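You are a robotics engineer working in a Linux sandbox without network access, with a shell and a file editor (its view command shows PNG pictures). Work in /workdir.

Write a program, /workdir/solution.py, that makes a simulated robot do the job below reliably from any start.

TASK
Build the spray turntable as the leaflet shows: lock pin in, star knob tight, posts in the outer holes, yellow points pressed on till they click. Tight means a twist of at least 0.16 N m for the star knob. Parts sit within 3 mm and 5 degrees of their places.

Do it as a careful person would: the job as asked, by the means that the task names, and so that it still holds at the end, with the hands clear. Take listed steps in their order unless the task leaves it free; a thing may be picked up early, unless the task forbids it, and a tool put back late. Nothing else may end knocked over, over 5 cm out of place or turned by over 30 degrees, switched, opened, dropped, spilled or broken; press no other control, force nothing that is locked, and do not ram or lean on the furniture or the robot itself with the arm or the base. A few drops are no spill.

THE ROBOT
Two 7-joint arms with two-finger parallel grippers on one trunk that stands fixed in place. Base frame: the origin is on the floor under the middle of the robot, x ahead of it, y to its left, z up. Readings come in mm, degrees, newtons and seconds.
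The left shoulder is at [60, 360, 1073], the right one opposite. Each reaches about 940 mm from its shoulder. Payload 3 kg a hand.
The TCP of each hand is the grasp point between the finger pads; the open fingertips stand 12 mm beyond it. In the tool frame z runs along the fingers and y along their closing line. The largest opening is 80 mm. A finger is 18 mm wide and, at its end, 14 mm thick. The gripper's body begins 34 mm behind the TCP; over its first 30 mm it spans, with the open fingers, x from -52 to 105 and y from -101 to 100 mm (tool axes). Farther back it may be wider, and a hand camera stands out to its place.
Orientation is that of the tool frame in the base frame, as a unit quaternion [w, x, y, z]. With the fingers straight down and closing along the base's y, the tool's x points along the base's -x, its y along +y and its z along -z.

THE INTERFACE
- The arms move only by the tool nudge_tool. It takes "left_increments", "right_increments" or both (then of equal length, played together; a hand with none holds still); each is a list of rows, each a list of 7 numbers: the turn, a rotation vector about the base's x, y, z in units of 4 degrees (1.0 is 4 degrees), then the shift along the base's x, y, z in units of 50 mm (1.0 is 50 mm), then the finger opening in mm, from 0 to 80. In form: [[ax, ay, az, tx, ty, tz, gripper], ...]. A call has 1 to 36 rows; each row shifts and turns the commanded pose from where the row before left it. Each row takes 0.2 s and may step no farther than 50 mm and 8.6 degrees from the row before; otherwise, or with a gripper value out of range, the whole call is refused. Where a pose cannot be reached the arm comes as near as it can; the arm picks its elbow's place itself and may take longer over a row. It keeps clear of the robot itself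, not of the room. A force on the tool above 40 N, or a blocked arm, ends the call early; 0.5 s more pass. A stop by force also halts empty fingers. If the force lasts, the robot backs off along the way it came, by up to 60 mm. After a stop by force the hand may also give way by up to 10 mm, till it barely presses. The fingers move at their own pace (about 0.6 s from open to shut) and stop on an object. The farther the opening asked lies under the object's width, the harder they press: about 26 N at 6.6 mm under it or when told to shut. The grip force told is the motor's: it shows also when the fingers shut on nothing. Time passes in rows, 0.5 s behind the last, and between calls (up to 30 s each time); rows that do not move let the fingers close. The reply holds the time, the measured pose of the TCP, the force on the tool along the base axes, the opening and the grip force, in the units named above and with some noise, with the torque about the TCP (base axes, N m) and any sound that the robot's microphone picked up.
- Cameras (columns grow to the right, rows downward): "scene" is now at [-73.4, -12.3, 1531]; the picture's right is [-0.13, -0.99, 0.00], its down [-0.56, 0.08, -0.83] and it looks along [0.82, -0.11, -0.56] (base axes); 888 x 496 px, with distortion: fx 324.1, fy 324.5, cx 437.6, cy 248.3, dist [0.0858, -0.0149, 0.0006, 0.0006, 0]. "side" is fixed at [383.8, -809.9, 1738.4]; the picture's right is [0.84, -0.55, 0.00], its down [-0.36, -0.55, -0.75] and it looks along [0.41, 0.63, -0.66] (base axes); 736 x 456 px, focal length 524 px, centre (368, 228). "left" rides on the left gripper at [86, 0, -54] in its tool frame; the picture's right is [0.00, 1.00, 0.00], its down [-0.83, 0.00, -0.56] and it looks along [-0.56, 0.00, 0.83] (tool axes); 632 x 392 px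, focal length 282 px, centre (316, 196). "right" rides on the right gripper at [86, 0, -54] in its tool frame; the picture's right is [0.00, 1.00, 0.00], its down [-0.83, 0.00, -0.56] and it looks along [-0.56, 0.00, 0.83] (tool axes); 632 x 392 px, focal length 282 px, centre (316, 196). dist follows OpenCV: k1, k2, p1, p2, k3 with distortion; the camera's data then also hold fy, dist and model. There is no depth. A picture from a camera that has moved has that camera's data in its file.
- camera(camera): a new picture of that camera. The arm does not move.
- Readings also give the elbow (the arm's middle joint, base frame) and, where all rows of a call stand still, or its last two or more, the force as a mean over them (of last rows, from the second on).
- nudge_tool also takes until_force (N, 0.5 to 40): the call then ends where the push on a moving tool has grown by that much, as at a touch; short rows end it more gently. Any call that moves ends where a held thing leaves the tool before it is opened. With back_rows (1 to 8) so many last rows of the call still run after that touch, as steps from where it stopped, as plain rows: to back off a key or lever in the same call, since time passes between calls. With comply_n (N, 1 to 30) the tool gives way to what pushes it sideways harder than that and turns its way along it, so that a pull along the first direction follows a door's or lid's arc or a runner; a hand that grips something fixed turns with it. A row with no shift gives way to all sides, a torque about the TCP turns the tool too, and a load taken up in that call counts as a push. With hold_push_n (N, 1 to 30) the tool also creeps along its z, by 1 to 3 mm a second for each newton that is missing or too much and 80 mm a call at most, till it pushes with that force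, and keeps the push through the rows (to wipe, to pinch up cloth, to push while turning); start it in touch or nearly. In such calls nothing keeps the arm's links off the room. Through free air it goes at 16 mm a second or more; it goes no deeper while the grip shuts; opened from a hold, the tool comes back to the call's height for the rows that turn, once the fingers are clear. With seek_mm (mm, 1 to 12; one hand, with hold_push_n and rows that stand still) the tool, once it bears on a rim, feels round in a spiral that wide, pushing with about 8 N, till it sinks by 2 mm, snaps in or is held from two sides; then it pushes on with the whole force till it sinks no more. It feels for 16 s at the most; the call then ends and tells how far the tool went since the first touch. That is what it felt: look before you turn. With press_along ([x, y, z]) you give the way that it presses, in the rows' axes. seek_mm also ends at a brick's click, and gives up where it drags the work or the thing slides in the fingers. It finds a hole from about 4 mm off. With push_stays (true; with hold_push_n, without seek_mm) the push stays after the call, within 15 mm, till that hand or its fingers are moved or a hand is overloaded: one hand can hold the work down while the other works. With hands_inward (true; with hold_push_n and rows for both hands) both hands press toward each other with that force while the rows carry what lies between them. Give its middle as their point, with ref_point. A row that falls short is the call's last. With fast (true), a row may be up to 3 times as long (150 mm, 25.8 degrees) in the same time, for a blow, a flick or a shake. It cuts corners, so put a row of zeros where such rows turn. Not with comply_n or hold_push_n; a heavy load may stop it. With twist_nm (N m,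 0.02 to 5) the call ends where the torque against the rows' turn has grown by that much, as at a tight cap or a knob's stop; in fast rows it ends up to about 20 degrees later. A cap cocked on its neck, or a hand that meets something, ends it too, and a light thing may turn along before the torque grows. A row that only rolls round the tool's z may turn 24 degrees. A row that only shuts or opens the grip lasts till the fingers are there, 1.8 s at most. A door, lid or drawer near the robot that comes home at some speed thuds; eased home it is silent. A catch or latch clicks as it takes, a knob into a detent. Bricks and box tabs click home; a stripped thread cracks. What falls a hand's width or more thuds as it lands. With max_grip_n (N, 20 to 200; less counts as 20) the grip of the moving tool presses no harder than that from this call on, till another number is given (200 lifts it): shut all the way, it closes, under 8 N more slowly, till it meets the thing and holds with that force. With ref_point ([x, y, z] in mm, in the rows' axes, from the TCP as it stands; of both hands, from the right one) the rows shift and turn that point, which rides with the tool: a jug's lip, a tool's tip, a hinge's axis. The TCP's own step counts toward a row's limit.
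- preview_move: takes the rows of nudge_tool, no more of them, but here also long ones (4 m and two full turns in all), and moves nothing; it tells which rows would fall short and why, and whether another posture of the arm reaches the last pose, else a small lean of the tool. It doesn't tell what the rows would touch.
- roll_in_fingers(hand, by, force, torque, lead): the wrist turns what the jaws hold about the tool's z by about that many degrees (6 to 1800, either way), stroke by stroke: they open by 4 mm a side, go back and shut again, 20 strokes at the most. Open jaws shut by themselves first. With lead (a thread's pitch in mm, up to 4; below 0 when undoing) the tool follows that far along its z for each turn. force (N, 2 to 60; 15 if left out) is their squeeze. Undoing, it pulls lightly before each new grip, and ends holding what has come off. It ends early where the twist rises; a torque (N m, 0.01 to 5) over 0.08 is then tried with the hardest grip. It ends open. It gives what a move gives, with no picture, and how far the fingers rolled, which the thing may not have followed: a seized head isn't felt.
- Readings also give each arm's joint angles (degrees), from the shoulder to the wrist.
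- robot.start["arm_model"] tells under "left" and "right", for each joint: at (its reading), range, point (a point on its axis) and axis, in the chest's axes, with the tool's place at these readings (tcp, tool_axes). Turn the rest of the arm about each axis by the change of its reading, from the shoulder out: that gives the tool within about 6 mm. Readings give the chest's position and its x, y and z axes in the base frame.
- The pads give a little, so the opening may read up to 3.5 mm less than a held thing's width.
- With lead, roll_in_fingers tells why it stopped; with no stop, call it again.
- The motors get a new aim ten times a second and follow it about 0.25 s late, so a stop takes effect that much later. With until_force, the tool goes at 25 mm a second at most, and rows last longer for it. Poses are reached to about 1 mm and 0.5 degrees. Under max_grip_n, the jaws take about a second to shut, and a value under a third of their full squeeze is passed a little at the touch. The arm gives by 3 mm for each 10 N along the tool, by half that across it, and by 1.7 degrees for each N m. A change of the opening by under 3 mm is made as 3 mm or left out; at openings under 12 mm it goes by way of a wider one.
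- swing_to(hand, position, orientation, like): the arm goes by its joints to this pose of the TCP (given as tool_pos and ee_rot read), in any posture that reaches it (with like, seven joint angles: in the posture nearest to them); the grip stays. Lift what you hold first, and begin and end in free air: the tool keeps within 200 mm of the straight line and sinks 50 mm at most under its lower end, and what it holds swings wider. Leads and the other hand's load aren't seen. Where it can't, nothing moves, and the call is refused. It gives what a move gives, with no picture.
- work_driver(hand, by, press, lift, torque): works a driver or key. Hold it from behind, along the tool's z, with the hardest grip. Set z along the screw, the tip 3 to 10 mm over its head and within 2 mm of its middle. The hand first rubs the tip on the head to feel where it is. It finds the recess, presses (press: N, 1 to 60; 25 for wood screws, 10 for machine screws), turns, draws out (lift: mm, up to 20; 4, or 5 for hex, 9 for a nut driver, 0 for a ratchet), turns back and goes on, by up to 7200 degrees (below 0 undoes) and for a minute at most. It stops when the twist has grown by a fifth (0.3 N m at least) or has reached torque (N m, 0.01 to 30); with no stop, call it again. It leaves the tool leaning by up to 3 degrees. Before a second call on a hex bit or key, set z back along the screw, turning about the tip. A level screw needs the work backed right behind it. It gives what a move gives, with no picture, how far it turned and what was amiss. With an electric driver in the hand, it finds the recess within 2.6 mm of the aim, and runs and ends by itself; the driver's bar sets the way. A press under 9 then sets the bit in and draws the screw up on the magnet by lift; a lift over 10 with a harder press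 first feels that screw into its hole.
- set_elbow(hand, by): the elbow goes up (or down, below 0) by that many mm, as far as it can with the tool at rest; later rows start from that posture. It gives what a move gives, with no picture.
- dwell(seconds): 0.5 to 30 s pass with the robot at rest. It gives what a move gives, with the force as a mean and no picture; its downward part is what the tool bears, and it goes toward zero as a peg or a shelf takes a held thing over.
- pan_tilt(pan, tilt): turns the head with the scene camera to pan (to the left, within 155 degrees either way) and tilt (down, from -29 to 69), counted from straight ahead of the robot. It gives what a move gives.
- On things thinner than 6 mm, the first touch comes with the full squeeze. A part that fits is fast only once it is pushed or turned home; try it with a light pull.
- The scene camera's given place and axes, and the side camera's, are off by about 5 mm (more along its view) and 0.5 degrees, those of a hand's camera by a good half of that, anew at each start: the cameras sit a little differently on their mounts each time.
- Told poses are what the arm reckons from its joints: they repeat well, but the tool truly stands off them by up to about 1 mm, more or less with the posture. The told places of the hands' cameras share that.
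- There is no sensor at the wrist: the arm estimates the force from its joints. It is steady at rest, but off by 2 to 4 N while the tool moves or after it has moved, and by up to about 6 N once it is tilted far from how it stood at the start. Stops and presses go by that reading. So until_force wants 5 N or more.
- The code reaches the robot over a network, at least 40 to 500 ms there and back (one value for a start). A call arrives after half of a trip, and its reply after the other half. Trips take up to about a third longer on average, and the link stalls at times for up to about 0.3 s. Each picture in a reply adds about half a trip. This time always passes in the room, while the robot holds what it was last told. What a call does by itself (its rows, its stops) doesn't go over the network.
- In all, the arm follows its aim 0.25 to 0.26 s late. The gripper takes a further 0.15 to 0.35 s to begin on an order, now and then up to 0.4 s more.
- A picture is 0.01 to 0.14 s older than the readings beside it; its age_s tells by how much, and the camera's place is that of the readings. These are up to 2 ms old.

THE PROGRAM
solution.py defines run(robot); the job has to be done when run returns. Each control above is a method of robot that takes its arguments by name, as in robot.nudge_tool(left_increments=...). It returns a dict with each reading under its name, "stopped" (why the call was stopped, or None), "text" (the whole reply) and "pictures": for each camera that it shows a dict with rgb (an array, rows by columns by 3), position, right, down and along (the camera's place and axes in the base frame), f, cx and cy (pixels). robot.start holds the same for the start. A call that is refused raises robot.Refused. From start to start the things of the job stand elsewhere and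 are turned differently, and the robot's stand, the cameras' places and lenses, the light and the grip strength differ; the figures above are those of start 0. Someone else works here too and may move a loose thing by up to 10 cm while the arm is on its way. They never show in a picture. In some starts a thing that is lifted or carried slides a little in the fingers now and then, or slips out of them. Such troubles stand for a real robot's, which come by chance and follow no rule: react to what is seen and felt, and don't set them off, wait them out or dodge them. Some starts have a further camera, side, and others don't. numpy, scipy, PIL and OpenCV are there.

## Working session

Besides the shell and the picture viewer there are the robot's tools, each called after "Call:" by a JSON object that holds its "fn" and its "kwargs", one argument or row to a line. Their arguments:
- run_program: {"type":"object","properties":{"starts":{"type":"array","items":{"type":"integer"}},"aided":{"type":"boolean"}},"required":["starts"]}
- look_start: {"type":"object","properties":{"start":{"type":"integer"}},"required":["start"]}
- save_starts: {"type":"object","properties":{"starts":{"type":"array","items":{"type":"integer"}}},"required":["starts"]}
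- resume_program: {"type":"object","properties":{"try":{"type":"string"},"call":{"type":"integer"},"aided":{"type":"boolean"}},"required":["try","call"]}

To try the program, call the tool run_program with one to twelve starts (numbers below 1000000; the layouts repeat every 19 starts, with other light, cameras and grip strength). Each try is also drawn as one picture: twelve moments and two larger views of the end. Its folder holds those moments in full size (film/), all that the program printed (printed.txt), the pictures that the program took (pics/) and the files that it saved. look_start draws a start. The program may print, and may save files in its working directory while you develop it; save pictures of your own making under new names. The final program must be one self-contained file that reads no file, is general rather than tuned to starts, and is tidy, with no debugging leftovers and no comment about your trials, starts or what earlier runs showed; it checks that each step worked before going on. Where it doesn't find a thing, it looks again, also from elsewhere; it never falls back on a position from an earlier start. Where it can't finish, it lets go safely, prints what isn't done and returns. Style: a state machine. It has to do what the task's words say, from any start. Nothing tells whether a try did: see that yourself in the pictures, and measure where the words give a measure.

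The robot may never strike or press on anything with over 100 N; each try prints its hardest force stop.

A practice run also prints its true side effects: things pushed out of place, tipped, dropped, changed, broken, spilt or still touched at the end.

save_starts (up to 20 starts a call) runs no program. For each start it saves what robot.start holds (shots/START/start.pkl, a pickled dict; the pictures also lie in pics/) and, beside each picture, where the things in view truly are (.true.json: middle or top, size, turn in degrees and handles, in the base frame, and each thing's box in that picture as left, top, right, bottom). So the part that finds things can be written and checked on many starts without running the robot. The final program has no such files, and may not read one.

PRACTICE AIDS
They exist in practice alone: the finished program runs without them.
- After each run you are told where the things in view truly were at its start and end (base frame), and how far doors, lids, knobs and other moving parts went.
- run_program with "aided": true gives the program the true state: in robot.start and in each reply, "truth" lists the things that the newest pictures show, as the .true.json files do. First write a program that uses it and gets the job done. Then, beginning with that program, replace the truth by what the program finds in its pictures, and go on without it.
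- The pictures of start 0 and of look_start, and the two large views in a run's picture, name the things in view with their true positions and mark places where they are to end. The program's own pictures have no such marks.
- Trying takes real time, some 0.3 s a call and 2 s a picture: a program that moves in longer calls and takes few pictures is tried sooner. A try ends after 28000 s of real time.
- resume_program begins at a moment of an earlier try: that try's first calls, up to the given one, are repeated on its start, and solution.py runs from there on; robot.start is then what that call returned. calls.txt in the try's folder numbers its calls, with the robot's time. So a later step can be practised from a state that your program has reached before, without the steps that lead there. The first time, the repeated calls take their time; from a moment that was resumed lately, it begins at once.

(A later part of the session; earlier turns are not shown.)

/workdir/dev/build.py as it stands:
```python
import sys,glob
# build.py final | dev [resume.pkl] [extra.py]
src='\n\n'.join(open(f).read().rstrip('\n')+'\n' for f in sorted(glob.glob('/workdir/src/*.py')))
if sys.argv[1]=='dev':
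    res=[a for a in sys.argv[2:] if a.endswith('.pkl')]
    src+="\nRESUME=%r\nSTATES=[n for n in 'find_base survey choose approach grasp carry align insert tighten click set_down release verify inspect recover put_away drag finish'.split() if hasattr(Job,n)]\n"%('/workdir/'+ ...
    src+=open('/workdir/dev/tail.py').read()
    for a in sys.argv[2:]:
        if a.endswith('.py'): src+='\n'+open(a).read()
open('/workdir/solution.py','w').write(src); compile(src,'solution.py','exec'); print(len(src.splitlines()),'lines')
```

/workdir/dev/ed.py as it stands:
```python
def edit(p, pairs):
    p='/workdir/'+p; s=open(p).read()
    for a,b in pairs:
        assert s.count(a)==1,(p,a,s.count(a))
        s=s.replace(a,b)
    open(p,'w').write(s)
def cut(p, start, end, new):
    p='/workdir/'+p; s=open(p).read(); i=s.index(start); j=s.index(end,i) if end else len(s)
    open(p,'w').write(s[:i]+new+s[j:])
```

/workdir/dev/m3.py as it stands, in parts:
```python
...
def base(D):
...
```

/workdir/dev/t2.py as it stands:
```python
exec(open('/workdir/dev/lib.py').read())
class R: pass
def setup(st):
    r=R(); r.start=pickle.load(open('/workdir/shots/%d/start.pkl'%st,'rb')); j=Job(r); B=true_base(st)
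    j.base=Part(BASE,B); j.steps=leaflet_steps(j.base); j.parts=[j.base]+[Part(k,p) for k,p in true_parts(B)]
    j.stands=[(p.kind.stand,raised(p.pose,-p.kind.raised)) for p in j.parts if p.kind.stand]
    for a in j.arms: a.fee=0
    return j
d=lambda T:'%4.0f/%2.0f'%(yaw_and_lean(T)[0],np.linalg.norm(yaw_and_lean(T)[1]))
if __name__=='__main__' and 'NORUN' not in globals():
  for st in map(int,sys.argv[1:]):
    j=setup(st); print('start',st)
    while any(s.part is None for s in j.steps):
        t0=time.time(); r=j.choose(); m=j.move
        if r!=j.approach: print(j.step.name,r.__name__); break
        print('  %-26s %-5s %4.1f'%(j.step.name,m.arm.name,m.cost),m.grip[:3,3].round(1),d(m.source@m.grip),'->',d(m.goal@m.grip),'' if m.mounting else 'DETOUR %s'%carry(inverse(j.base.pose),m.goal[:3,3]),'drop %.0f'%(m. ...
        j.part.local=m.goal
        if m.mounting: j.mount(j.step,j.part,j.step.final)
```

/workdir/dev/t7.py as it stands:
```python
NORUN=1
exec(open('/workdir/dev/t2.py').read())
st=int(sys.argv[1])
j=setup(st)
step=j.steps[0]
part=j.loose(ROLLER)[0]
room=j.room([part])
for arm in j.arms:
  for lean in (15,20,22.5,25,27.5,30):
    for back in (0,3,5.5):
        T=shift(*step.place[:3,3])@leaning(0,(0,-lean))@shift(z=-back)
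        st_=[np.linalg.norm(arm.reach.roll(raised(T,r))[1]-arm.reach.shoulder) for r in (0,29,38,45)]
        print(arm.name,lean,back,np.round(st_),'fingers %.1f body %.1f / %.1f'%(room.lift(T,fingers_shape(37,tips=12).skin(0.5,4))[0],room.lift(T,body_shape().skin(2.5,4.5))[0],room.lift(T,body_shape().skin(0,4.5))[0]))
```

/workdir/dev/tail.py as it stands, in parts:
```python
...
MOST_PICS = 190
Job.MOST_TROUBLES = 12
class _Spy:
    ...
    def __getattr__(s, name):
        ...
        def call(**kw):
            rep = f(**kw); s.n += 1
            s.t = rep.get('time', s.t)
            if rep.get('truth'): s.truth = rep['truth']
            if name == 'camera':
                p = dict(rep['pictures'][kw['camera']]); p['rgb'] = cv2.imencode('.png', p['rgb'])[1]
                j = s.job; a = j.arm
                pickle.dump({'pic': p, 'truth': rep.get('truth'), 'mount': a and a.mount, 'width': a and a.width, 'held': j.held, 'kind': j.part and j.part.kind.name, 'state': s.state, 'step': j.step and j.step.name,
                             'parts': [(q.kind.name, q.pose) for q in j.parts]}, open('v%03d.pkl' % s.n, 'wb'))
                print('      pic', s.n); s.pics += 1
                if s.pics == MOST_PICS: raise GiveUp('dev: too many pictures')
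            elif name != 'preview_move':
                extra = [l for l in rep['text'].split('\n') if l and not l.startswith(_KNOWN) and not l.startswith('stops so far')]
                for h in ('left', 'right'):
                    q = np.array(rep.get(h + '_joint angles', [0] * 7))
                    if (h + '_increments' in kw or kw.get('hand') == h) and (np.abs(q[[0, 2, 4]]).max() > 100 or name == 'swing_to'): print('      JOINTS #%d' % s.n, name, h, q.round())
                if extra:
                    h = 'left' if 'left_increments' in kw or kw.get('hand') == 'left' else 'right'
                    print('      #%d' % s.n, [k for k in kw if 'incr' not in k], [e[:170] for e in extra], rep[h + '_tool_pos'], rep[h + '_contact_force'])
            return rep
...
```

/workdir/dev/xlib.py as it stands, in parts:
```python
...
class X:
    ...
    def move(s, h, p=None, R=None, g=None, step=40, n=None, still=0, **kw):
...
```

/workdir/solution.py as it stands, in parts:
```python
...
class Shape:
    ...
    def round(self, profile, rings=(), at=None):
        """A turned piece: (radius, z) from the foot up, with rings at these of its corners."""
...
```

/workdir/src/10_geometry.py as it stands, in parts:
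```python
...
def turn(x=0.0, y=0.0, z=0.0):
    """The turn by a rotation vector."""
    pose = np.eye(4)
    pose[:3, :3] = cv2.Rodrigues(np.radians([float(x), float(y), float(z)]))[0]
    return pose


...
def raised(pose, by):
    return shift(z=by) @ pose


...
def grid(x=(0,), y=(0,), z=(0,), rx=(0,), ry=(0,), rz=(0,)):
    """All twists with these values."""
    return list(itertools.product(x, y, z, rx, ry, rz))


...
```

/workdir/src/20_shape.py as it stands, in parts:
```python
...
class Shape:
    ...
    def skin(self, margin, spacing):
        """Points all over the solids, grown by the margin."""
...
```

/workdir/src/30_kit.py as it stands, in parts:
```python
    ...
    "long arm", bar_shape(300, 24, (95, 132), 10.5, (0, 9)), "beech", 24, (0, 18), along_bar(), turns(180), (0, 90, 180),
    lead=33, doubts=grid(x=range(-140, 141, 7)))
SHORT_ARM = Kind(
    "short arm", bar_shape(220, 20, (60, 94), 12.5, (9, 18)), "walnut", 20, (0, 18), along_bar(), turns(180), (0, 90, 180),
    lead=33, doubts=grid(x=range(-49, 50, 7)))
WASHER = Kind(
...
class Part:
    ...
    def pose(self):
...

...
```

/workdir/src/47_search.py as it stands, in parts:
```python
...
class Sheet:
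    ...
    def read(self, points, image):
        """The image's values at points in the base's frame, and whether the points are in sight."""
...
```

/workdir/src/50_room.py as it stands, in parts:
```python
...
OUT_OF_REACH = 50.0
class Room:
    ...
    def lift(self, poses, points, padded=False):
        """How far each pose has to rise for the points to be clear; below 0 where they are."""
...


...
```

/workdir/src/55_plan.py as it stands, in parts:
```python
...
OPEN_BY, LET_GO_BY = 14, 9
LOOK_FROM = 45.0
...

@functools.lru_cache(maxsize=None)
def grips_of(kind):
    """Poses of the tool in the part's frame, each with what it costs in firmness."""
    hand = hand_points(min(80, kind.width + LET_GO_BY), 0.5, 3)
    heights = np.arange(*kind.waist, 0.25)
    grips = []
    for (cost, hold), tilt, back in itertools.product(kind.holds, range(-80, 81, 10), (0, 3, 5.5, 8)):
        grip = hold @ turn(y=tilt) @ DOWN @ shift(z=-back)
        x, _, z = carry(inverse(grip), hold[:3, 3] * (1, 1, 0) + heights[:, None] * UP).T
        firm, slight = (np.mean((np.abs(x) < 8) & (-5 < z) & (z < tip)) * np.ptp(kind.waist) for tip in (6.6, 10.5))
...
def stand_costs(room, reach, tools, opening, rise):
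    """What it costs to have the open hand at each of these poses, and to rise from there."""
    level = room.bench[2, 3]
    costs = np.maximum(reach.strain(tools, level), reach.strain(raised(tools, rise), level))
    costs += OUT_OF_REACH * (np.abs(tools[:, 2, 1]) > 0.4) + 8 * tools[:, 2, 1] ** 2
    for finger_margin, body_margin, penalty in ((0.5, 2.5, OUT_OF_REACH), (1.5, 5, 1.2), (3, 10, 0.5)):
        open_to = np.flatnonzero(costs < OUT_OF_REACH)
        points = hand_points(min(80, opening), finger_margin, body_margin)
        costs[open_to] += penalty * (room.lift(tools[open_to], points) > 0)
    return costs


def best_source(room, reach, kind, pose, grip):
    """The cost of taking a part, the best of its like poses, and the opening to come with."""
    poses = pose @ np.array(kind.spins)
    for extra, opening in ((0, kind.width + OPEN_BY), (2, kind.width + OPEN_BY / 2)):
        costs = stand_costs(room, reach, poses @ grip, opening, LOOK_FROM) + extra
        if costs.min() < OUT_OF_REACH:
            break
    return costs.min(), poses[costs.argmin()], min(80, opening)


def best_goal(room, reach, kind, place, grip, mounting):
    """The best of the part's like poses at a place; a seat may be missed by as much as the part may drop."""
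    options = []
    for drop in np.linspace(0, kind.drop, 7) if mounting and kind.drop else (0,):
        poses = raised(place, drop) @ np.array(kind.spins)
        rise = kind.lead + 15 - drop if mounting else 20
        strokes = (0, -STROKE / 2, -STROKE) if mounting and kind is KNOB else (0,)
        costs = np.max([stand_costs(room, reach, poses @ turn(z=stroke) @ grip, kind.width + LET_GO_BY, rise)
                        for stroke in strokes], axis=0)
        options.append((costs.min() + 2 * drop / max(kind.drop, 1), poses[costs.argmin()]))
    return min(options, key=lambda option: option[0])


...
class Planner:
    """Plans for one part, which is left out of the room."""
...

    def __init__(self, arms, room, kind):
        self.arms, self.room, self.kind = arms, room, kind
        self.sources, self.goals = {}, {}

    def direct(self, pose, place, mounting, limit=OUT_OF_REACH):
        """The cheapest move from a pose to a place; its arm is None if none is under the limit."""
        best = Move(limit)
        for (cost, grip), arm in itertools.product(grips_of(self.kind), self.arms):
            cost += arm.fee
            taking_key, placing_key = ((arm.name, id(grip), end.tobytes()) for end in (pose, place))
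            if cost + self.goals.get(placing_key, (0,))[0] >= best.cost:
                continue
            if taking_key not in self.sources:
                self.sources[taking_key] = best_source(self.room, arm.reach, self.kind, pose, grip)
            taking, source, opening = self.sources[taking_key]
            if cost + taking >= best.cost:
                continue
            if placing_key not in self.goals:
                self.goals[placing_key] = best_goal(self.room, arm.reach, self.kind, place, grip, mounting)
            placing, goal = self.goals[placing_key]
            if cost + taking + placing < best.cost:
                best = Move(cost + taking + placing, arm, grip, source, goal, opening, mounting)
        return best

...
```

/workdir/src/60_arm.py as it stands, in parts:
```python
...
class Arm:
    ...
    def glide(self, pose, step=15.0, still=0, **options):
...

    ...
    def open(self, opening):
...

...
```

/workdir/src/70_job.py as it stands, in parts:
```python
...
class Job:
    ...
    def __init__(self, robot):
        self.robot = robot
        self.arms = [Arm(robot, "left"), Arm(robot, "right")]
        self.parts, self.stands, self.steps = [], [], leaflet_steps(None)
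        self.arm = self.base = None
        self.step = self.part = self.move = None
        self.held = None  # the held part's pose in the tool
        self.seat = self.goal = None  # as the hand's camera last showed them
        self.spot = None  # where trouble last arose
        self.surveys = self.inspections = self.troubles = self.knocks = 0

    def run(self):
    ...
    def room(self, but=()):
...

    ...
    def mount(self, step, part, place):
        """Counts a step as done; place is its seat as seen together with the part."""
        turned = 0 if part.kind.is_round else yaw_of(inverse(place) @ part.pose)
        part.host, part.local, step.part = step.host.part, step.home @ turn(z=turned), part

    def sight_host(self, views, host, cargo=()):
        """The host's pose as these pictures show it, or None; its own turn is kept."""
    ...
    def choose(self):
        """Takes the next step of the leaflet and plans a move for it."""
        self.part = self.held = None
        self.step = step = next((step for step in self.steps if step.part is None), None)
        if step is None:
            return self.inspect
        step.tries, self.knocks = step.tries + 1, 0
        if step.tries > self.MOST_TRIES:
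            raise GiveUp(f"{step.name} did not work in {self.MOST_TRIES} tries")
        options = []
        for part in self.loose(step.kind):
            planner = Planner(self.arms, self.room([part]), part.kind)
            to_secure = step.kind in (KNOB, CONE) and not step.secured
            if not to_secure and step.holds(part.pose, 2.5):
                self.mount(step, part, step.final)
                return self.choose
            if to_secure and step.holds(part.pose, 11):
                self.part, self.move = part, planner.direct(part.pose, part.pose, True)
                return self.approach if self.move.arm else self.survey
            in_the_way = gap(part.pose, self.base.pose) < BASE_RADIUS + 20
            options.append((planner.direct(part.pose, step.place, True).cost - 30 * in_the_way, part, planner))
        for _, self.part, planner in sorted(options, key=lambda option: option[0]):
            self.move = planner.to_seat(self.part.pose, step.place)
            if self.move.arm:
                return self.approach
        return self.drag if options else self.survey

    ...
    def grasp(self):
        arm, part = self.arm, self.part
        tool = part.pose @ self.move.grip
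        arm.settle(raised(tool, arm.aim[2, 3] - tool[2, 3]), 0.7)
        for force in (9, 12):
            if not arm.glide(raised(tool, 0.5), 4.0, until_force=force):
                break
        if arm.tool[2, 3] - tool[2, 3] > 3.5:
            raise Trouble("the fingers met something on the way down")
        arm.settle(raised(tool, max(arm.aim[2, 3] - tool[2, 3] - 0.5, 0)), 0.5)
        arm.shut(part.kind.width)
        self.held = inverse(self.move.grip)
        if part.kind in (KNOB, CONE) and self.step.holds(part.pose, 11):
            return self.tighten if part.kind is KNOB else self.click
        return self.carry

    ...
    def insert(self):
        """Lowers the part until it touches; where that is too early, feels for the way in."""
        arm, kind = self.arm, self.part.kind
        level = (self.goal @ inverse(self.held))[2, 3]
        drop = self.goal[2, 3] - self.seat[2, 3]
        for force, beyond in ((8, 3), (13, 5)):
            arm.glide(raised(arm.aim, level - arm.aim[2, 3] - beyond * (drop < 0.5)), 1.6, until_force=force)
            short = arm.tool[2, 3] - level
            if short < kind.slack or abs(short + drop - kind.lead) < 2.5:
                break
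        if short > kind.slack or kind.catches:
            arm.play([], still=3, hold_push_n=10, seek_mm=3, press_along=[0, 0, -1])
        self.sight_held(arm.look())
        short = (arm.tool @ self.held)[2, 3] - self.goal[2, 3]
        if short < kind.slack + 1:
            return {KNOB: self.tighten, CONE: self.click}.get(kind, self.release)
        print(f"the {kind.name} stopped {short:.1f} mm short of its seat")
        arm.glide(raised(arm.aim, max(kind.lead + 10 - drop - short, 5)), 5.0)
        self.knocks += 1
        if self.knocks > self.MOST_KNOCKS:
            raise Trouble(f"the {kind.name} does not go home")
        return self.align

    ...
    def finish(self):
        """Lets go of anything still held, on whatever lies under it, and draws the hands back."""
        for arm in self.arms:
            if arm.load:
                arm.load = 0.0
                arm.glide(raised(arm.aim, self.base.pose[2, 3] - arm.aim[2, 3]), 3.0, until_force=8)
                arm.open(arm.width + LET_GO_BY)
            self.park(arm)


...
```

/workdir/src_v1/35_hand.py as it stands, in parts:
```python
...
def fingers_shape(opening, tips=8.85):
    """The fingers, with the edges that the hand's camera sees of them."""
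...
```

```bash
cd /workdir && python3 - <<'EOF'
exec(open('dev/ed.py').read())
edit('src/30_kit.py',[('lead=33, doubts=grid(x=range(-140','lead=33, drop=12, doubts=grid(x=range(-140'),('lead=33, doubts=grid(x=range(-49','lead=33, drop=12, doubts=grid(x=range(-49')])
cut('src/55_plan.py','def best_source(','def best_goal(','''def best_source(room, reach, kind, pose, grip, failed):
    """The cost of taking a part, the best of its like poses, and the opening to come with.

    Poses of the tool near those that have failed cost more.
    """
    poses = pose @ np.array(kind.spins)
    tools = poses @ grip
    extra = OUT_OF_REACH * (room.lift(tools, finger_points(kind.width, 0.5)) > 0)
    for tool in failed:
        misses = np.abs(tools - tool)
        extra = extra + 3 * ((misses[:, :3, :3].max((1, 2)) < 0.4) & (misses[:, :3, 3].max(1) < 4))
    for tight, opening in ((0, kind.width + OPEN_BY), (2, kind.width + OPEN_BY / 2)):
        costs = stand_costs(room, reach, tools, opening, LOOK_FROM) + extra + tight
        if costs.min() < OUT_OF_REACH:
            break
    return costs.min(), poses[costs.argmin()], min(80, opening)


''')
edit('src/55_plan.py',[('''    def __init__(self, arms, room, kind):
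        self.arms, self.room, self.kind = arms, room, kind
''','''    def __init__(self, arms, room, kind, failed=()):
        self.arms, self.room, self.kind, self.failed = arms, room, kind, failed
'''),('self.kind, pose, grip)\n            taking,','self.kind, pose, grip, self.failed)\n            taking,'),
('''        options.append((costs.min() + 2 * drop''','''        if drop or not mounting or kind.drop:
            costs += OUT_OF_REACH * (room.lift(poses @ grip, finger_points(kind.width, 0.5)) > 0)
        options.append((costs.min() + 2 * drop''')])
edit('src/55_plan.py',[('''        if drop or not mounting or kind.drop:
            costs +=''','''        costs +=''')])
edit('src/35_hand.py',[('''@functools.lru_cache(maxsize=None)
def hand_points(opening, finger_margin, body_margin):
    fingers = fingers_shape(opening, tips=12).skin(finger_margin, 4)
''','''@functools.lru_cache(maxsize=None)
def finger_points(opening, margin):
    return fingers_shape(opening, tips=12).skin(margin, 4)


@functools.lru_cache(maxsize=None)
def hand_points(opening, finger_margin, body_margin):
    fingers = finger_points(opening, finger_margin)
''')])
edit('src/70_job.py',[
('''        self.spot = None  # where trouble last arose
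''','''        self.spot = None  # where trouble last arose
        self.grasps = []  # poses of the tool tried for this step
'''),
('''        part.host, part.local, step.part = step.host.part, step.home @ turn(z=turned), part
''','''        part.host, part.local, step.part = step.host.part, step.home @ turn(z=turned), part
        self.grasps = []
'''),
('planner = Planner(self.arms, self.room([part]), part.kind)\n            to_secure','planner = Planner(self.arms, self.room([part]), part.kind, self.grasps)\n            to_secure'),
('''        tool = part.pose @ self.move.grip
''','''        tool = part.pose @ self.move.grip
        self.grasps.append(tool)
'''),
('seek_mm=3,','seek_mm=4,'),
('''        if short < kind.slack + 1:
''','''        if short + drop < kind.drop + kind.slack + 1:
'''),
('''                arm.glide(raised(arm.aim, self.base.pose[2, 3] - arm.aim[2, 3]), 3.0, until_force=8)
                arm.open(arm.width + LET_GO_BY)
''','''                arm.glide(raised(arm.aim, self.base.pose[2, 3] - arm.aim[2, 3]), 3.0, until_force=8)
            if arm.opening == 0:
                arm.open(arm.width + LET_GO_BY)
'''),
])
edit('dev/tail.py',[("np.abs(q[[0, 2, 4]]).max() > 100","np.abs(q[[0, 2, 4]]).max() > 140"),("Job.MOST_TROUBLES = 12","Job.MOST_TROUBLES = 6")])
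EOF
sed -i 's/best_source(room,arm.reach,ROLLER,part.pose,g)/best_source(room,arm.reach,ROLLER,part.pose,g,())/' dev/t7.py
cat > dev/log.sh <<'EOF'
#!/bin/bash
# log.sh run [pattern-from] [lines] ; S=1 keeps the sight lines
F="^      pic\|stroke to\|^    base \[\|^$"; [ -z "$S" ] && F="$F\|sight_\|^      approach q\|^      verify q\|\] carry\|\] release\|\] verify"
awk -v p="${2:-.}" '$0~p{f=1} f' runs/$1/printed.txt | grep -v "$F" | sed -e "s/the commanded pose now lies.*got//; s/the commanded pose is now the measured one//; s/the force on the tool changed by as much as was asked/TOUCH/; s/it sank and bears again, or is held from two sides/SANK/; s/the torque grew by the amount asked/TWIST/; s/stopped in //; s/\['hold_push_n', 'seek_mm', 'press_along'\]/SEEK/; s/\['until_force'\]//; s/tool went since the first touch//; s/ mounting True//; s/  */ /g" | cut -c1-190 | head -${3:-60}
EOF
timeout 200 python3 dev/t2.py 11 | cut -c1-110; python3 dev/build.py dev runs/014_start0/s535.pkl
```

```text
start 11
roller 1 in its fork drag
2038 lines
```

Call:
{"fn": "resume_program", "kwargs": {
  "try": "014_start0",
  "call": 347,
  "aided": true
}}

```text
start 0: the program ran to its end; ended at 1444 s after 475 calls; force stops 0; side effects: none; picture: runs/015_start0/film.png
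truly, at the start (base frame, mm): nylon roller middle [675.0, 300.0, 990.0], turned -89.0 degrees; nylon roller middle [675.0, 242.0, 990.0], turned -89.0 degrees; nylon roller middle [675.0, 184.0, 990.0], turned -89.0 degrees; nylon roller middle [675.0, 126.0, 990.0], turned -89.0 degrees; bronze bushing middle [745.0, 300.0, 996.0], turned -90.0 degrees; platter middle [880.0, 230.0, 994.0], turned -90.0 degrees; long arm middle [805.0, -480.0, 985.0], turned 0.0 degrees; short arm middle [770.0, -420.0, 985.0], turned 0.0 degrees; thick washer middle [745.0, 242.0, 985.0], turned -90.0 degrees; lock pin middle [745.0, 115.0, 1000.0], turned -90.0 degrees; riser post middle [670.0, -360.0, 999.0], turned -90.0 degrees; riser post middle [726.0, -360.0, 999.0], turned -90.0 degrees; riser post middle [782.0, -360.0, 999.0], turned -90.0 degrees; riser post middle [838.0, -360.0, 999.0], turned -90.0 degrees; star knob middle [745.0, 177.0, 989.0], turned -90.0 degrees; cone point middle [670.0, -297.0, 993.0], turned -90.0 degrees
truly, at the end (base frame, mm): nylon roller middle [693.0, -85.0, 1008.0], turned -90.0 degrees; nylon roller middle [755.0, -147.0, 1008.0], turned -1.0 degrees; nylon roller middle [817.0, -85.0, 1008.0], turned 90.0 degrees; bronze bushing middle [755.0, -85.0, 1012.0], turned -97.0 degrees; platter middle [755.0, -85.0, 1040.0], turned -90.0 degrees; long arm middle [754.0, -85.0, 1049.0], turned 90.0 degrees; short arm middle [755.0, -85.0, 1049.0], turned 0.0 degrees; thick washer middle [761.0, -104.0, 1060.0], turned 37.0 degrees; lock pin middle [703.0, -136.0, 1023.0], turned -102.0 degrees; riser post middle [657.0, 157.0, 986.0], turned 9.0 degrees; riser post middle [830.0, -264.0, 986.0], turned 17.0 degrees; riser post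 middle [787.0, 101.0, 986.0], turned 9.0 degrees; riser post middle [834.0, -202.0, 986.0], turned 27.0 degrees; star knob middle [763.0, 81.0, 989.0], turned 52.0 degrees; cone point middle [670.0, -297.0, 993.0], turned -90.0 degrees; cone point middle [726.0, -297.0, 993.0], turned -90.0 degrees
  -0.03]
[949 t1344 c0.4] align inhand [-0.8  -0.08 -0.03 -0.28  3.06  0.35] seat [ 0.12 -1.88  0.05]
      pic 951
      sight_held q0.48 d [-0.05 -0.05 -0.02] r [-0.2  -0.05 -0.  ]
      sight_held q0.47 d [-0.1  -0.18  0.01] r [-0.37  0.08 -0.01]
[951 t1347 c0.1] insert inhand [-0.73 -0.13 -0.06 -0.27  2.85  0.34] seat [ 0.12 -1.88  0.05] at [-0.65  0.26  0.75] q [  3.  28.  18.  91.  55.  44. -94.]
[954 t1353 c0.0] release 
      pic 955
      sight_host q0.60 d [-0.45 -0.4  -0.03] r [-0.    0.   -0.11]
      verify q0.24 d [ 0.06  0.   -2.06] r [-0.85 -0.28 -0.  ]
post 2 in its outer hole: off by [ 0.1  0.  -2.1], share 0.24
verify: the post is not seen to be home
[956 t1356 c0.0] recover 
      pic 960
      pic 964
      pic 968
[968 t1370 c2.3] survey 
    post [-57.77 237.57   9.85] lean 90 err [0.05 0.58 0.05] tilt 90
  SEARCH post 0.15; post 0.16; post 0.52 missing []
    base [755.2  -84.9  976.19] yaw 0.09 left [ 0.45 -0.2   4.31 -0.11 -0.19  0.23] right [ 0.11 -0.52 -1.53 -0.43 -0.1   0.35]
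[968 t1370 c1.6] choose 
no grasp suits the post as it lies
      #974 ['until_force'] ["stopped in row 12 (left hand): the force on the tool changed by as much as was asked; the commanded pose now lies on the row's line, as far along as the tool got"] [696.2, 153.6, 1008.4] [-1.6, -0.9, 1.0]
[976 t1390 c0.2] drag 
      pic 980
      pic 984
      pic 988
[988 t1404 c1.3] survey 
    post [-75.45 240.54   9.85] lean 90 err [0.36 0.51 0.05] tilt 90
  SEARCH post 0.49 missing []
    base [755.2  -84.9  976.19] yaw 0.09 left [ 0.45 -0.2   4.31 -0.11 -0.19  0.23] right [ 0.11 -0.52 -1.53 -0.43 -0.1   0.35]
[988 t1404 c1.5] choose 
no grasp suits the post as it lies
      #994 ['until_force'] ["stopped in row 12 (left hand): the force on the tool changed by as much as was asked; the commanded pose now lies on the row's line, as far along as the tool got"] [679.8, 157.5, 1008.3] [-1.0, -1.5, 1.6]
[996 t1422 c0.1] drag 
      pic 1000
      pic 1004
      pic 1008
[1008 t1437 c1.3] survey 
    post [-97.17 243.02   9.85] lean 90 err [0.63 0.97 0.05] tilt 90
  SEARCH post 0.53 missing []
    base [755.2  -84.9  976.19] yaw 0.09 left [ 0.45 -0.2   4.31 -0.11 -0.19  0.23] right [ 0.11 -0.52 -1.53 -0.43 -0.1   0.35]
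giving up: post 2 in its outer hole did not work in 14 tries
[1010 t1444 c0.1] finish 
not done: post 2 in its outer hole; post 3 in its outer hole; post 4 in its outer hole; point 1 clicked on; point 2 clicked on; point 3 clicked on; point 4 clicked on
```

```bash
cd /workdir; head -3 runs/014_start0/calls.txt; tail -2 runs/014_start0/calls.txt; head -2 runs/015_start0/calls.txt; dev/log.sh 015_start0 . 75
```

```text
1 2.1 s nudge_tool
2 5.5 s nudge_tool
3 6.6 s nudge_tool
835 1554.7 s nudge_tool
836 1560.0 s nudge_tool
1 2.1 s nudge_tool
2 5.5 s nudge_tool
[535 t0 c3.1] choose == post 1 in its outer hole: right cost 8.0 grip [-2.74 0. 32.52] yaw 0 lean 20 -> yaw 28 lean 20
[540 t645 c0.4] approach err [1.58 0.91 0.19] tilt 0
[546 t655 c0.0] grasp w 19.0 gf 25 q [-37. 19. 38. 114. -21. 32. 14.]
[555 t668 c0.2] align inhand [-0.31 0.13 -0.24 -0.02 0.21 0. ] seat [-0.65 0.88 0.01]
 #556 ["row 15 (right hand): TOUCH; "] [845.4, -87.6, 1078.7] [-0.1, 0.0, 2.8]
 #558 SEEK ['the right : [2.8, -0.6, -7.6]', 'row 3 (right hand): SANK; '] [848.5, -87.8, 1070.7] [0.6, -0.3, 3.4]
[559 t678 c0.1] insert inhand [-0.38 0.16 -0.3 -0.04 0.1 0.01] seat [-0.65 0.88 0.01] at [ 2.08 0.34 -5.63] q [ -0. 54. 38. 50. -29. 64. -1.]
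post 1 in its outer hole: off by [-0. 0.1 -0.5], share 0.27
verify: the post is not seen to be home
 #564 ['right hand out of reach, approached as far as the arm can: row 6 (row 6: the arm is stretched; short by 7.0 mm and 0.0 degrees)'] [846.0, -88.4, 1137.7] [0.2, -0.1, 1.9]
[564 t686 c0.0] recover 
[578 t703 c0.9] survey 
 post [ 74.95 -180.61 9.85] lean 90 err [ 0.44 -1.39 0.03] tilt 90
 SEARCH post 0.60 missing []
[578 t703 c2.5] choose == post 1 in its outer hole: right cost 8.1 grip [-2.74 0. 32.52] yaw 0 lean 20 -> yaw 29 lean 20
[581 t710 c0.2] approach err [1.26 0.93 0.18] tilt 0
[585 t718 c0.0] grasp w 19.0 gf 26 q [-16. 36. 20. 84. -16. 42. 9.]
[594 t730 c0.2] align inhand [-0.18 0.16 0.09 0.02 -0.12 -0.01] seat [-1.14 1.04 0. ]
 #595 ["row 15 (right hand): TOUCH; "] [846.8, -89.1, 1078.0] [2.3, -0.4, 2.6]
[596 t734 c0.1] insert inhand [-0.21 0.14 0.32 0.06 -0.56 -0.02] seat [-1.14 1.04 0. ] at [ 1.89 -0.97 1.12] q [ 5. 49. 26. 54. -18. 61. -4.]
post 1 in its outer hole: off by [ 0.2 -0.2 0.5], share 0.58
[600 t740 c2.0] choose == post 2 in its outer hole: right cost 4.8 grip [ 0. 0. 32.] yaw 45 lean 20 -> yaw 29 lean 20
[603 t746 c0.2] approach err [0.29 1.26 0.18] tilt 0
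[608 t756 c0.0] grasp w 19.0 gf 26 q [-31. 32. 34. 94. -4. 45. -46.]
[622 t774 c0.6] align inhand [-0.71 0.13 0.6 0.41 0.26 -0.15] seat [ 0.38 -3.45 -0.03]
 #623 ["row 9 (right hand): TOUCH; "] [757.6, 43.8, 1091.8] [1.0, 0.2, 4.6]
 #624 SEEK ['the right : [-3.1, 0.3, -6.1]', 'row 3 (right hand): SANK; '] [754.4, 43.6, 1085.0] [0.5, -0.3, 3.8]
the post stopped 8.6 mm short of its seat
[626 t787 c0.2] insert inhand [ 0. 0.3 0.26 -0.26 -0. 0.09] seat [ 0.38 -3.45 -0.03] at [-4.22 0.46 22.8 ] q [ 12. 40. 28. 67. -21. 57. 11.]
[632 t793 c0.4] align inhand [-0.43 0.16 0.39 -0.12 -0.44 0.04] seat [ 0.38 -3.45 -0.03]
 #633 ["row 13 (right hand): TOUCH; "] [758.2, 44.3, 1085.4] [0.5, 0.1, 3.6]
 #634 ["row 9 (right hand): TOUCH; "] [758.0, 44.6, 1084.9] [0.2, -0.5, 2.7]
 #635 SEEK ['the right : [-3.7, -0.2, -2.5]'] [754.6, 44.3, 1082.2] [0.2, 0.0, 9.6]
the post stopped 5.8 mm short of its seat
[637 t818 c0.2] insert inhand [-0.3 0.26 0.4 -0.17 -0.31 0.06] seat [ 0.38 -3.45 -0.03] at [-3.21 0.53 18.46] q [ 13. 40. 27. 66. -21. 58. 11.]
[645 t826 c0.6] align inhand [-0.48 0.18 0.44 -0.09 -0.39 0.03] seat [-1.22 1.24 -0.02]
[647 t829 c0.1] insert inhand [-0.58 0.2 0.48 -0.07 -0.48 0.02] seat [-1.22 1.24 -0.02] at [-1.15 -0.43 1.38] q [ 13. 41. 26. 67. -21. 56. 11.]
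 #648 [] ['heard: thud'] [754.3, 47.3, 1077.2] [1.0, 1.5, 1.4]
post 2 in its outer hole: off by [-0.1 0.1 -2.7], share 0.14
verify: the post is not seen to be home
[652 t838 c0.0] recover 
[666 t862 c7.3] survey 
 SEARCH post 0.15; post 0.17; post 0.15; post 0.18; post 0.23; post 0.18 missing ['post']
[708 t924 c5.7] survey 
 post [ 79.22 -116.59 9.85] lean 90 err [0.6 0.64 0.03] tilt 90
 point [ 83.41 -212.18 17. ] lean 0 err [168.95 0.05 0.18] tilt 0
 SEARCH post 0.17; post 0.56; point 0.78 missing []
[708 t924 c1.9] choose == post 2 in its outer hole: right cost 5.1 grip [-1.03 0. 31.82] yaw -45 lean 20 -> yaw 29 lean 20
[711 t934 c0.2] approach err [ 1.56 -0.09 0.19] tilt 0
[720 t948 c0.0] grasp w 19.0 gf 26 q [ 9. 9. -6. 120. -22. 39. 63.]
[728 t960 c0.2] align inhand [-0.19 0.11 -0.28 0.08 0.43 -0.03] seat [-1.08 0.47 -0.03]
[731 t965 c0.1] insert inhand [-0.16 0.18 -0.29 0.11 0.44 -0.04] seat [-1.08 0.47 -0.03] at [0.25 0.2 0.46] q [ 21. 39. 14. 69. -12. 53. 6.]
 #733 [] ['heard: thud'] [755.5, 46.9, 1085.8] [-0.4, 0.0, 0.2]
post 2 in its outer hole: off by [-0. 0. 0.2], share 0.14
verify: the post is not seen to be home
[736 t973 c0.0] recover 
 JOINTS #740 nudge_tool left [ 157. -49. -102. 70. -51. 85. -32.]
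 JOINTS #741 nudge_tool left [ 157. -49. -102. 71. -51. 85. -32.]
 JOINTS #743 nudge_tool left [ 157. -49. -102. 71. -51. 85. -32.]
 JOINTS #746 nudge_tool left [ 160. -38. -114. 75. -38. 78. 20.]
 JOINTS #747 nudge_tool left [ 160. -38. -114. 75. -38. 78. 20.]
 JOINTS #749 nudge_tool left [ 160. -38. -114. 75. -38. 78. 20.]
[754 t1017 c1.7] survey 
 post [ 97.44 170.62 9.85] lean 90 err [ 1.36 -0.12 0.04] tilt 90
 SEARCH post 0.47 missing []
[754 t1017 c1.6] choose 
no grasp suits the post as it lies
 #761 ["row 12 (left hand): TOUCH; "] [854.6, 85.5, 1010.7] [0.2, -0.2, 1.2]
[763 t1037 c0.2] drag 
[775 t1051 c1.3] survey 
 post [ 91.19 179.36 9.85] lean 90 err [ 1.1 -0.39 0.04] tilt 90
 SEARCH post 0.48 missing []
[775 t1051 c1.6] choose 
no grasp suits the post as it lies
 #781 ["row 12 (left hand): TOUCH; "] [847.6, 94.3, 1010.7] [-0.4, -0.1, 1.3]
```

```bash
cd /workdir && for r in 013_start0 014_start0 015_start0; do stat -c '%y' runs/$r/solution.py runs/$r/film.png | cut -c12-19 | tr '\n' ' '; ls -tr --time-style=+%T -l runs/$r/v*.pkl | awk '{print $6}' | sed -n '1p;$p' | tr '\n' ' '; ls runs/$r/v*.pkl | wc -l; done; python3 dev/build.py dev runs/014_start0/s535.pkl; grep -n "^53[3-7] " runs/014_start0/calls.txt
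```

```text
09:17:31 00:00:00 09:17:43 09:48:45 224
10:03:45 00:00:00 10:11:28 10:54:05 77
11:17:34 00:00:00 11:28:20 11:56:00 85
2038 lines
533:533 1054.4 s nudge_tool
534:534 1056.0 s nudge_tool
535:535 1056.2 s camera
536:536 1060.0 s nudge_tool
537:537 1066.6 s nudge_tool
```

Call:
{"fn": "resume_program", "kwargs": {
  "try": "014_start0",
  "call": 535,
  "aided": true
}}

```text
start 0: the program ran to its end; ended at 1515 s after 283 calls; force stops 0; side effects: none; picture: runs/016_start0/film.png
truly, at the start (base frame, mm): nylon roller middle [675.0, 300.0, 990.0], turned -89.0 degrees; nylon roller middle [675.0, 242.0, 990.0], turned -89.0 degrees; nylon roller middle [675.0, 184.0, 990.0], turned -89.0 degrees; nylon roller middle [675.0, 126.0, 990.0], turned -89.0 degrees; bronze bushing middle [745.0, 300.0, 996.0], turned -90.0 degrees; platter middle [880.0, 230.0, 994.0], turned -90.0 degrees; long arm middle [805.0, -480.0, 985.0], turned 0.0 degrees; short arm middle [770.0, -420.0, 985.0], turned 0.0 degrees; thick washer middle [745.0, 242.0, 985.0], turned -90.0 degrees; lock pin middle [745.0, 115.0, 1000.0], turned -90.0 degrees; riser post middle [670.0, -360.0, 999.0], turned -90.0 degrees; riser post middle [726.0, -360.0, 999.0], turned -90.0 degrees; riser post middle [782.0, -360.0, 999.0], turned -90.0 degrees; riser post middle [838.0, -360.0, 999.0], turned -90.0 degrees; star knob middle [745.0, 177.0, 989.0], turned -90.0 degrees; cone point middle [670.0, -297.0, 993.0], turned -90.0 degrees
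truly, at the end (base frame, mm): nylon roller middle [693.0, -85.0, 1008.0], turned -91.0 degrees; nylon roller middle [755.0, -147.0, 1008.0], turned -1.0 degrees; platter middle [756.0, -86.0, 1040.0], turned -92.0 degrees; long arm middle [755.0, -86.0, 1049.0], turned 88.0 degrees; short arm middle [755.0, -85.0, 1048.0], turned -2.0 degrees; thick washer middle [756.0, -85.0, 1059.0], turned -99.0 degrees; lock pin middle [703.0, -136.0, 1023.0], turned -88.0 degrees; riser post middle [751.0, -218.0, 1066.0], turned -77.0 degrees; riser post middle [849.0, -88.0, 1065.0], turned -59.0 degrees; riser post middle [661.0, -83.0, 1066.0], turned -62.0 degrees; riser post middle [760.0, 46.0, 1066.0], turned -61.0 degrees; star knob middle [755.0, -85.0, 1075.0], turned -74.0 degrees; cone point middle [849.0, -88.0, 1097.0], turned -72.0 degrees; cone point middle [760.0, 46.0, 1097.0], turned -71.0 degrees; cone point middle [751.0, -218.0, 1097.0], turned -56.0 degrees; cone point middle [661.0, -83.0, 1097.0], turned -103.0 degrees
0.2, 1.9]
[739 t1397 c0.2] drag 
      pic 743
      pic 747
      pic 751
[751 t1411 c1.2] survey 
    point [  65.56 -168.72    8.69] lean 118 err [ 0.03  1.48 -0.13] tilt 117
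  SEARCH point 0.66 missing []
    base [755.2  -84.9  976.19] yaw 0.09 left [ 0.45 -0.2   4.31 -0.11 -0.19  0.23] right [ 0.11 -0.52 -1.53 -0.43 -0.1   0.35]
[751 t1411 c0.4] choose 
no grasp suits the point as it lies
[759 t1428 c0.1] drag 
      pic 763
      pic 767
      pic 771
[771 t1443 c0.9] survey 
    point [  71.29 -205.16   17.  ] lean 0 err [0.82 0.05 0.18] tilt 0
  SEARCH point 0.84 missing []
    base [755.2  -84.9  976.19] yaw 0.09 left [ 0.45 -0.2   4.31 -0.11 -0.19  0.23] right [ 0.11 -0.52 -1.53 -0.43 -0.1   0.35]
[771 t1443 c0.3] choose == point 4 clicked on: right cost 4.1 grip [ 0.  0. 13.] yaw -2 lean 0 -> yaw 27 lean 0 mounting True
      pic 774
      approach q0.81 d [0.29 0.89 0.  ] r [ 0.  0. -0.]
[774 t1447 c0.2] approach err [1.11 0.95 0.18] tilt 0
[784 t1463 c0.0] grasp w 23.3 gf 26 q [ -5.  50.  18.  57. -14.  75.  12.]
[787 t1472 c0.1] carry 
      pic 788
      sight_held q0.67 d [-0.12  0.14  0.13] r [-0.05 -0.03 -0.  ]
      sight_held q0.73 d [0.07 0.14 0.19] r [ 0.21 -1.22 -0.  ]
      sight_host q0.66 d [-0.07 -1.81 -0.01] r [ 0. -0. -0.]
[793 t1479 c0.1] align inhand [ 0.04  0.19 -0.13  0.05 -0.    0.  ] seat [-0.07 -1.81 -0.01]
      pic 795
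      sight_held q0.83 d [-0.29 -0.11  0.13] r [-0.1   0.12  0.  ]
[795 t1482 c0.0] insert inhand [ 0.31  0.23 -0.26  0.09  0.15 -0.  ] seat [-0.07 -1.81 -0.01] at [0.04 0.39 0.66] q [ -2.  22.  32.  89. -12.  72.   4.]
      #799 [] ['heard: snap'] [661.7, -82.2, 1092.3] [-0.3, -0.7, 16.3]
[800 t1489 c0.0] click 
[803 t1493 c0.0] release 
      pic 804
      sight_host q0.47 d [ 0.19 -1.48  0.  ] r [-0.  0. -0.]
      verify q0.86 d [-0.36 -0.07  0.2 ] r [-0.36  0.19 -0.  ]
point 4 clicked on: off by [-0.4 -0.1  0.2], share 0.86
[804 t1493 c0.1] verify 
[804 t1493 c0.0] choose 
      pic 808
      pic 812
      pic 816
inspect post 1 in its outer hole: [0.9 0.7 0.8] 0.86
inspect post 2 in its outer hole: [ 1.5 -0.2  0.8] 0.87
inspect post 3 in its outer hole: [ 0.1 -1.   1.1] 0.89
inspect post 4 in its outer hole: [ 0.1 -1.4  0.8] 0.59
inspect point 1 clicked on: [0.4 1.1 0.2] 0.75
inspect point 2 clicked on: [ 0.1 -1.3  1.8] 0.94
inspect point 3 clicked on: [-0.3 -1.1  0.3] 0.83
inspect point 4 clicked on: [-0.4 -1.4  1.1] 0.91
[816 t1508 c0.8] inspect 
[818 t1515 c0.1] finish 
the turntable is built
```

```bash
cd /workdir; dev/log.sh 016_start0 . 90
```

```text
[535 t0 c3.8] choose == post 1 in its outer hole: right cost 8.0 grip [-2.74 0. 32.52] yaw 0 lean 20 -> yaw 28 lean 20
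[540 t1074 c0.4] approach err [1.19 0.91 0.19] tilt 0
[549 t1087 c0.0] grasp w 19.0 gf 26 q [-35. 19. 37. 114. -20. 32. 13.]
[554 t1095 c0.2] align inhand [-0.22 0.15 0.07 0.03 0.03 -0.01] seat [-1.01 0.6 -0.06]
 #555 ["row 10 (right hand): TOUCH; "] [845.1, -90.2, 1090.3] [0.1, 0.9, 2.3]
 #556 SEEK ['the right : [2.4, 0.7, -13.9]', 'row 3 (right hand): SANK; '] [847.6, -89.2, 1076.5] [0.0, 0.9, 2.2]
[557 t1103 c0.1] insert inhand [-0.22 0.14 0.09 0.01 0.12 -0. ] seat [-1.01 0.6 -0.06] at [ 1.94 0.73 -0.15] q [ -0. 52. 37. 52. -28. 63. 0.]
post 1 in its outer hole: off by [0.1 0.1 0.3], share 0.51
[561 t1108 c2.1] choose == post 2 in its outer hole: right cost 4.8 grip [ 0. 0. 32.] yaw 0 lean 20 -> yaw 29 lean 20
[564 t1115 c0.2] approach err [1.18 0.9 0.18] tilt 0
[568 t1123 c0.0] grasp w 19.0 gf 26 q [-22. 39. 29. 82. -25. 44. 13.]
[581 t1141 c0.3] align inhand [-0.21 0.19 -0.28 -0.01 0.38 0. ] seat [-0.45 -0.04 -0.05]
 #582 ["row 9 (right hand): TOUCH; "] [756.8, 46.3, 1089.6] [0.0, 0.0, 2.0]
 #583 SEEK ['the right : [4.6, 0.2, -13.8]', 'row 3 (right hand): SANK; '] [761.3, 46.8, 1075.8] [0.0, -0.8, 2.7]
[584 t1152 c0.1] insert inhand [-0.12 0.19 -0.28 -0.01 0.61 0. ] seat [-0.45 -0.04 -0.05] at [ 4.08 0.1 -0.04] q [ 8. 44. 36. 66. -30. 57. 14.]
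post 2 in its outer hole: off by [ 0.2 -0. 0.3], share 0.52
[588 t1157 c0.1] choose == post 3 in its outer hole: right cost 0.0 grip [ 0. 0. 29.] yaw 0 lean 0 -> yaw 13 lean 0
[591 t1163 c0.2] approach err [1.12 0.68 0.19] tilt 0
[596 t1172 c0.0] grasp w 20.1 gf 26 q [-30. 17. 33. 109. -11. 57. 7.]
[601 t1179 c0.2] align inhand [-0.32 0.15 -0.44 0.03 -0.35 0. ] seat [ 1.23 -0.1 0.04]
[603 t1182 c0.1] insert inhand [-0.31 0.21 -0.5 0.06 -0.58 0. ] seat [ 1.23 -0.1 0.04] at [ 0.63 0.22 -0.63] q [-12. 34. 34. 76. -18. 76. 8.]
post 3 in its outer hole: off by [0.1 0.1 0.1], share 0.66
[607 t1188 c0.0] choose == post 4 in its outer hole: right cost 0.0 grip [ 0. 0. 29.] yaw 0 lean 0 -> yaw 28 lean 0
[610 t1192 c0.2] approach err [0.8 0.8 0.18] tilt 0
[616 t1202 c0.0] grasp w 20.1 gf 26 q [-20. 38. 28. 78. -18. 69. 9.]
[625 t1215 c0.2] align inhand [-0.48 0.2 -0.52 -0.01 -0.58 -0. ] seat [ 0. -0.1 -0. ]
[627 t1218 c0.1] insert inhand [-0.45 0.12 -0.51 0. -0.47 0. ] seat [ 0. -0.1 -0. ] at [ 0.64 -0.29 -0.3 ] q [-10. 26. 43. 90. -18. 72. 8.]
post 4 in its outer hole: off by [ 0.2 -0.2 0.2], share 0.69
[631 t1224 c3.3] choose == point 1 clicked on: right cost 11.5 grip [-1.5 0. 15.6] yaw 8 lean 30 -> yaw 27 lean 30
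[634 t1232 c0.2] approach err [1.48 1.2 0.19] tilt 0
[639 t1241 c0.0] grasp w 23.1 gf 26 q [-25. 10. 30. 132. -14. 10. 8.]
[650 t1255 c0.2] align inhand [ 0.31 0.2 -0.5 0.01 -4.33 -0.01] seat [-0.21 1.25 -0.01]
 #651 ["row 9 (right hand): TOUCH; "] [848.3, -88.5, 1103.8] [-1.1, -0.3, 2.1]
 #652 SEEK ['the right : [0.7, 2.0, -6.7]', 'row 3 (right hand): SANK; '] [849.1, -86.7, 1096.9] [0.4, -0.4, 3.1]
[653 t1264 c0.1] insert inhand [ 0.77 0.28 -0.69 0.02 -5.05 -0.01] seat [-0.21 1.25 -0.01] at [0.97 1.89 1.44] q [ -1. 46. 32. 61. -24. 52. 1.]
 #661 [] ['heard: snap'] [848.7, -86.8, 1094.8] [2.6, -0.9, 17.6]
[662 t1277 c0.1] click 
point 1 clicked on: off by [-0.2 0.1 0.3], share 0.80
[666 t1282 c2.0] choose == point 2 clicked on: right cost 9.1 grip [-1.03 0. 15.82] yaw 8 lean 20 -> yaw 28 lean 20
[669 t1288 c0.2] approach err [0.74 1.01 0.19] tilt 0
[676 t1302 c0.0] grasp w 23.1 gf 26 q [-23. 20. 29. 114. -16. 29. 7.]
[685 t1315 c0.1] align inhand [-0.2 0.24 -0.74 0.02 -0.29 -0.01] seat [ 0.17 0.01 -0.03]
[687 t1318 c0.0] insert inhand [ 0.05 0.26 -0.87 0.02 -0.72 -0.01] seat [ 0.17 0.01 -0.03] at [-0.01 -0.45 1.33] q [ 10. 43. 33. 63. -26. 60. 13.]
 #695 [] ['heard: snap'] [759.4, 46.5, 1094.5] [0.4, 0.6, 24.5]
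[696 t1331 c0.1] click 
point 2 clicked on: off by [-0.2 -0.1 0. ], share 0.85
[700 t1336 c0.6] choose == point 3 clicked on: right cost 2.1 grip [ 0. 0. 13.] yaw -21 lean 0 -> yaw 13 lean 0
[703 t1342 c0.2] approach err [1.21 0.76 0.19] tilt 0
[712 t1356 c0.0] grasp w 22.8 gf 26 q [-12. 39. 24. 78. -16. 67. 34.]
[719 t1365 c0.0] align inhand [ 0.12 0.22 -0.18 0. 0.28 -0. ] seat [ 0.74 -0.17 -0. ]
[721 t1368 c0.0] insert inhand [ 0.33 0.21 -0.33 0. 0.46 -0. ] seat [ 0.74 -0.17 -0. ] at [-0.29 -0.18 0.84] q [-10. 32. 30. 75. -16. 77. 7.]
 #727 [] ['heard: snap'] [752.2, -217.5, 1092.2] [-0.1, -1.2, 20.0]
[728 t1378 c0.0] click 
point 3 clicked on: off by [-0.3 -0.1 0.2], share 0.85
[732 t1383 c0.4] choose 
no grasp suits the point as it lies
 #737 ["row 8 (right hand): TOUCH; "] [841.3, -287.7, 1026.1] [1.1, -0.2, 1.9]
[739 t1397 c0.2] drag 
[751 t1411 c1.2] survey 
 point [ 65.56 -168.72 8.69] lean 118 err [ 0.03 1.48 -0.13] tilt 117
 SEARCH point 0.66 missing []
[751 t1411 c0.4] choose 
no grasp suits the point as it lies
[759 t1428 c0.1] drag 
[771 t1443 c0.9] survey 
 point [ 71.29 -205.16 17. ] lean 0 err [0.82 0.05 0.18] tilt 0
 SEARCH point 0.84 missing []
[771 t1443 c0.3] choose == point 4 clicked on: right cost 4.1 grip [ 0. 0. 13.] yaw -2 lean 0 -> yaw 27 lean 0
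[774 t1447 c0.2] approach err [1.11 0.95 0.18] tilt 0
[784 t1463 c0.0] grasp w 23.3 gf 26 q [ -5. 50. 18. 57. -14. 75. 12.]
[793 t1479 c0.1] align inhand [ 0.04 0.19 -0.13 0.05 -0. 0. ] seat [-0.07 -1.81 -0.01]
[795 t1482 c0.0] insert inhand [ 0.31 0.23 -0.26 0.09 0.15 -0. ] seat [-0.07 -1.81 -0.01] at [0.04 0.39 0.66] q [ -2. 22. 32. 89. -12. 72. 4.]
 #799 [] ['heard: snap'] [661.7, -82.2, 1092.3] [-0.3, -0.7, 16.3]
[800 t1489 c0.0] click 
point 4 clicked on: off by [-0.4 -0.1 0.2], share 0.86
[804 t1493 c0.0] choose 
inspect post 1 in its outer hole: [0.9 0.7 0.8] 0.86
inspect post 2 in its outer hole: [ 1.5 -0.2 0.8] 0.87
inspect post 3 in its outer hole: [ 0.1 -1. 1.1] 0.89
inspect post 4 in its outer hole: [ 0.1 -1.4 0.8] 0.59
inspect point 1 clicked on: [0.4 1.1 0.2] 0.75
inspect point 2 clicked on: [ 0.1 -1.3 1.8] 0.94
inspect point 3 clicked on: [-0.3 -1.1 0.3] 0.83
inspect point 4 clicked on: [-0.4 -1.4 1.1] 0.91
[816 t1508 c0.8] inspect 
[818 t1515 c0.1] finish 
the turntable is built
```

```bash
cd /workdir; for r in runs/012_start* runs/011_start1 runs/016_start0; do echo -n "$r "; stat -c '%y' $r/solution.py | cut -c12-19 | tr '\n' ' '; ls -tr --time-style=+%T -l $r/v*.pkl | awk '{print $6}' | sed -n '1p;$p' | tr '\n' ' '; tail -1 $r/calls.txt; done; python3 - <<'EOF'
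import glob,os
for R in ('runs/014_start0/','runs/016_start0/','runs/013_start0/'):
    T={int(l.split()[0]):float(l.split()[1]) for l in open(R+'calls.txt')}
    fs=sorted((int(os.path.basename(f)[1:-4]),os.path.getmtime(f)) for f in glob.glob(R+'v*.pkl'))
    print(R,[(n,round(T.get(n,0)),round(t-fs[0][1])) for n,t in fs[::max(1,len(fs)//12)]])
EOF
nproc; uptime
```

```text
runs/012_start0 05:28:28 05:28:36 05:42:31 483 876.4 s nudge_tool
runs/012_start1 05:28:25 05:28:33 05:43:11 625 946.5 s nudge_tool
runs/012_start11 05:28:27 05:28:36 05:30:55 85 146.9 s nudge_tool
runs/012_start2 05:28:28 05:28:37 05:37:37 223 436.8 s nudge_tool
runs/011_start1 01:25:28 01:25:37 04:02:34 2439 3304.9 s nudge_tool
runs/016_start0 11:58:38 12:26:06 12:44:39 818 1515.0 s nudge_tool
runs/014_start0/ [(191, 332, 0), (231, 421, 184), (268, 488, 306), (303, 555, 456), (336, 610, 537), (555, 1098, 2024), (587, 1151, 2087), (632, 1222, 2176), (664, 1275, 2236), (705, 1342, 2312), (738, 1396, 2380), (775, 1455, 2454), (805, 1504, 2507)]
runs/016_start0/ [(540, 1074, 0), (561, 1108, 111), (576, 1134, 155), (591, 1163, 246), (607, 1188, 317), (627, 1219, 379), (643, 1247, 434), (666, 1282, 612), (687, 1318, 679), (716, 1362, 803), (743, 1402, 925), (763, 1434, 975), (774, 1448, 991), (804, 1494, 1097), (816, 1509, 1113)]
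runs/013_start0/ [(6, 11, 0), (90, 151, 165), (204, 356, 448), (284, 498, 608), (364, 643, 755), (459, 783, 882), (537, 903, 993), (629, 1057, 1147), (721, 1192, 1280), (805, 1324, 1413), (893, 1452, 1533), (979, 1600, 1684), (1075, 1746, 1824)]
2
 12:51:41 up 15:26,  0 users,  load average: 0.04, 0.01, 0.00
```

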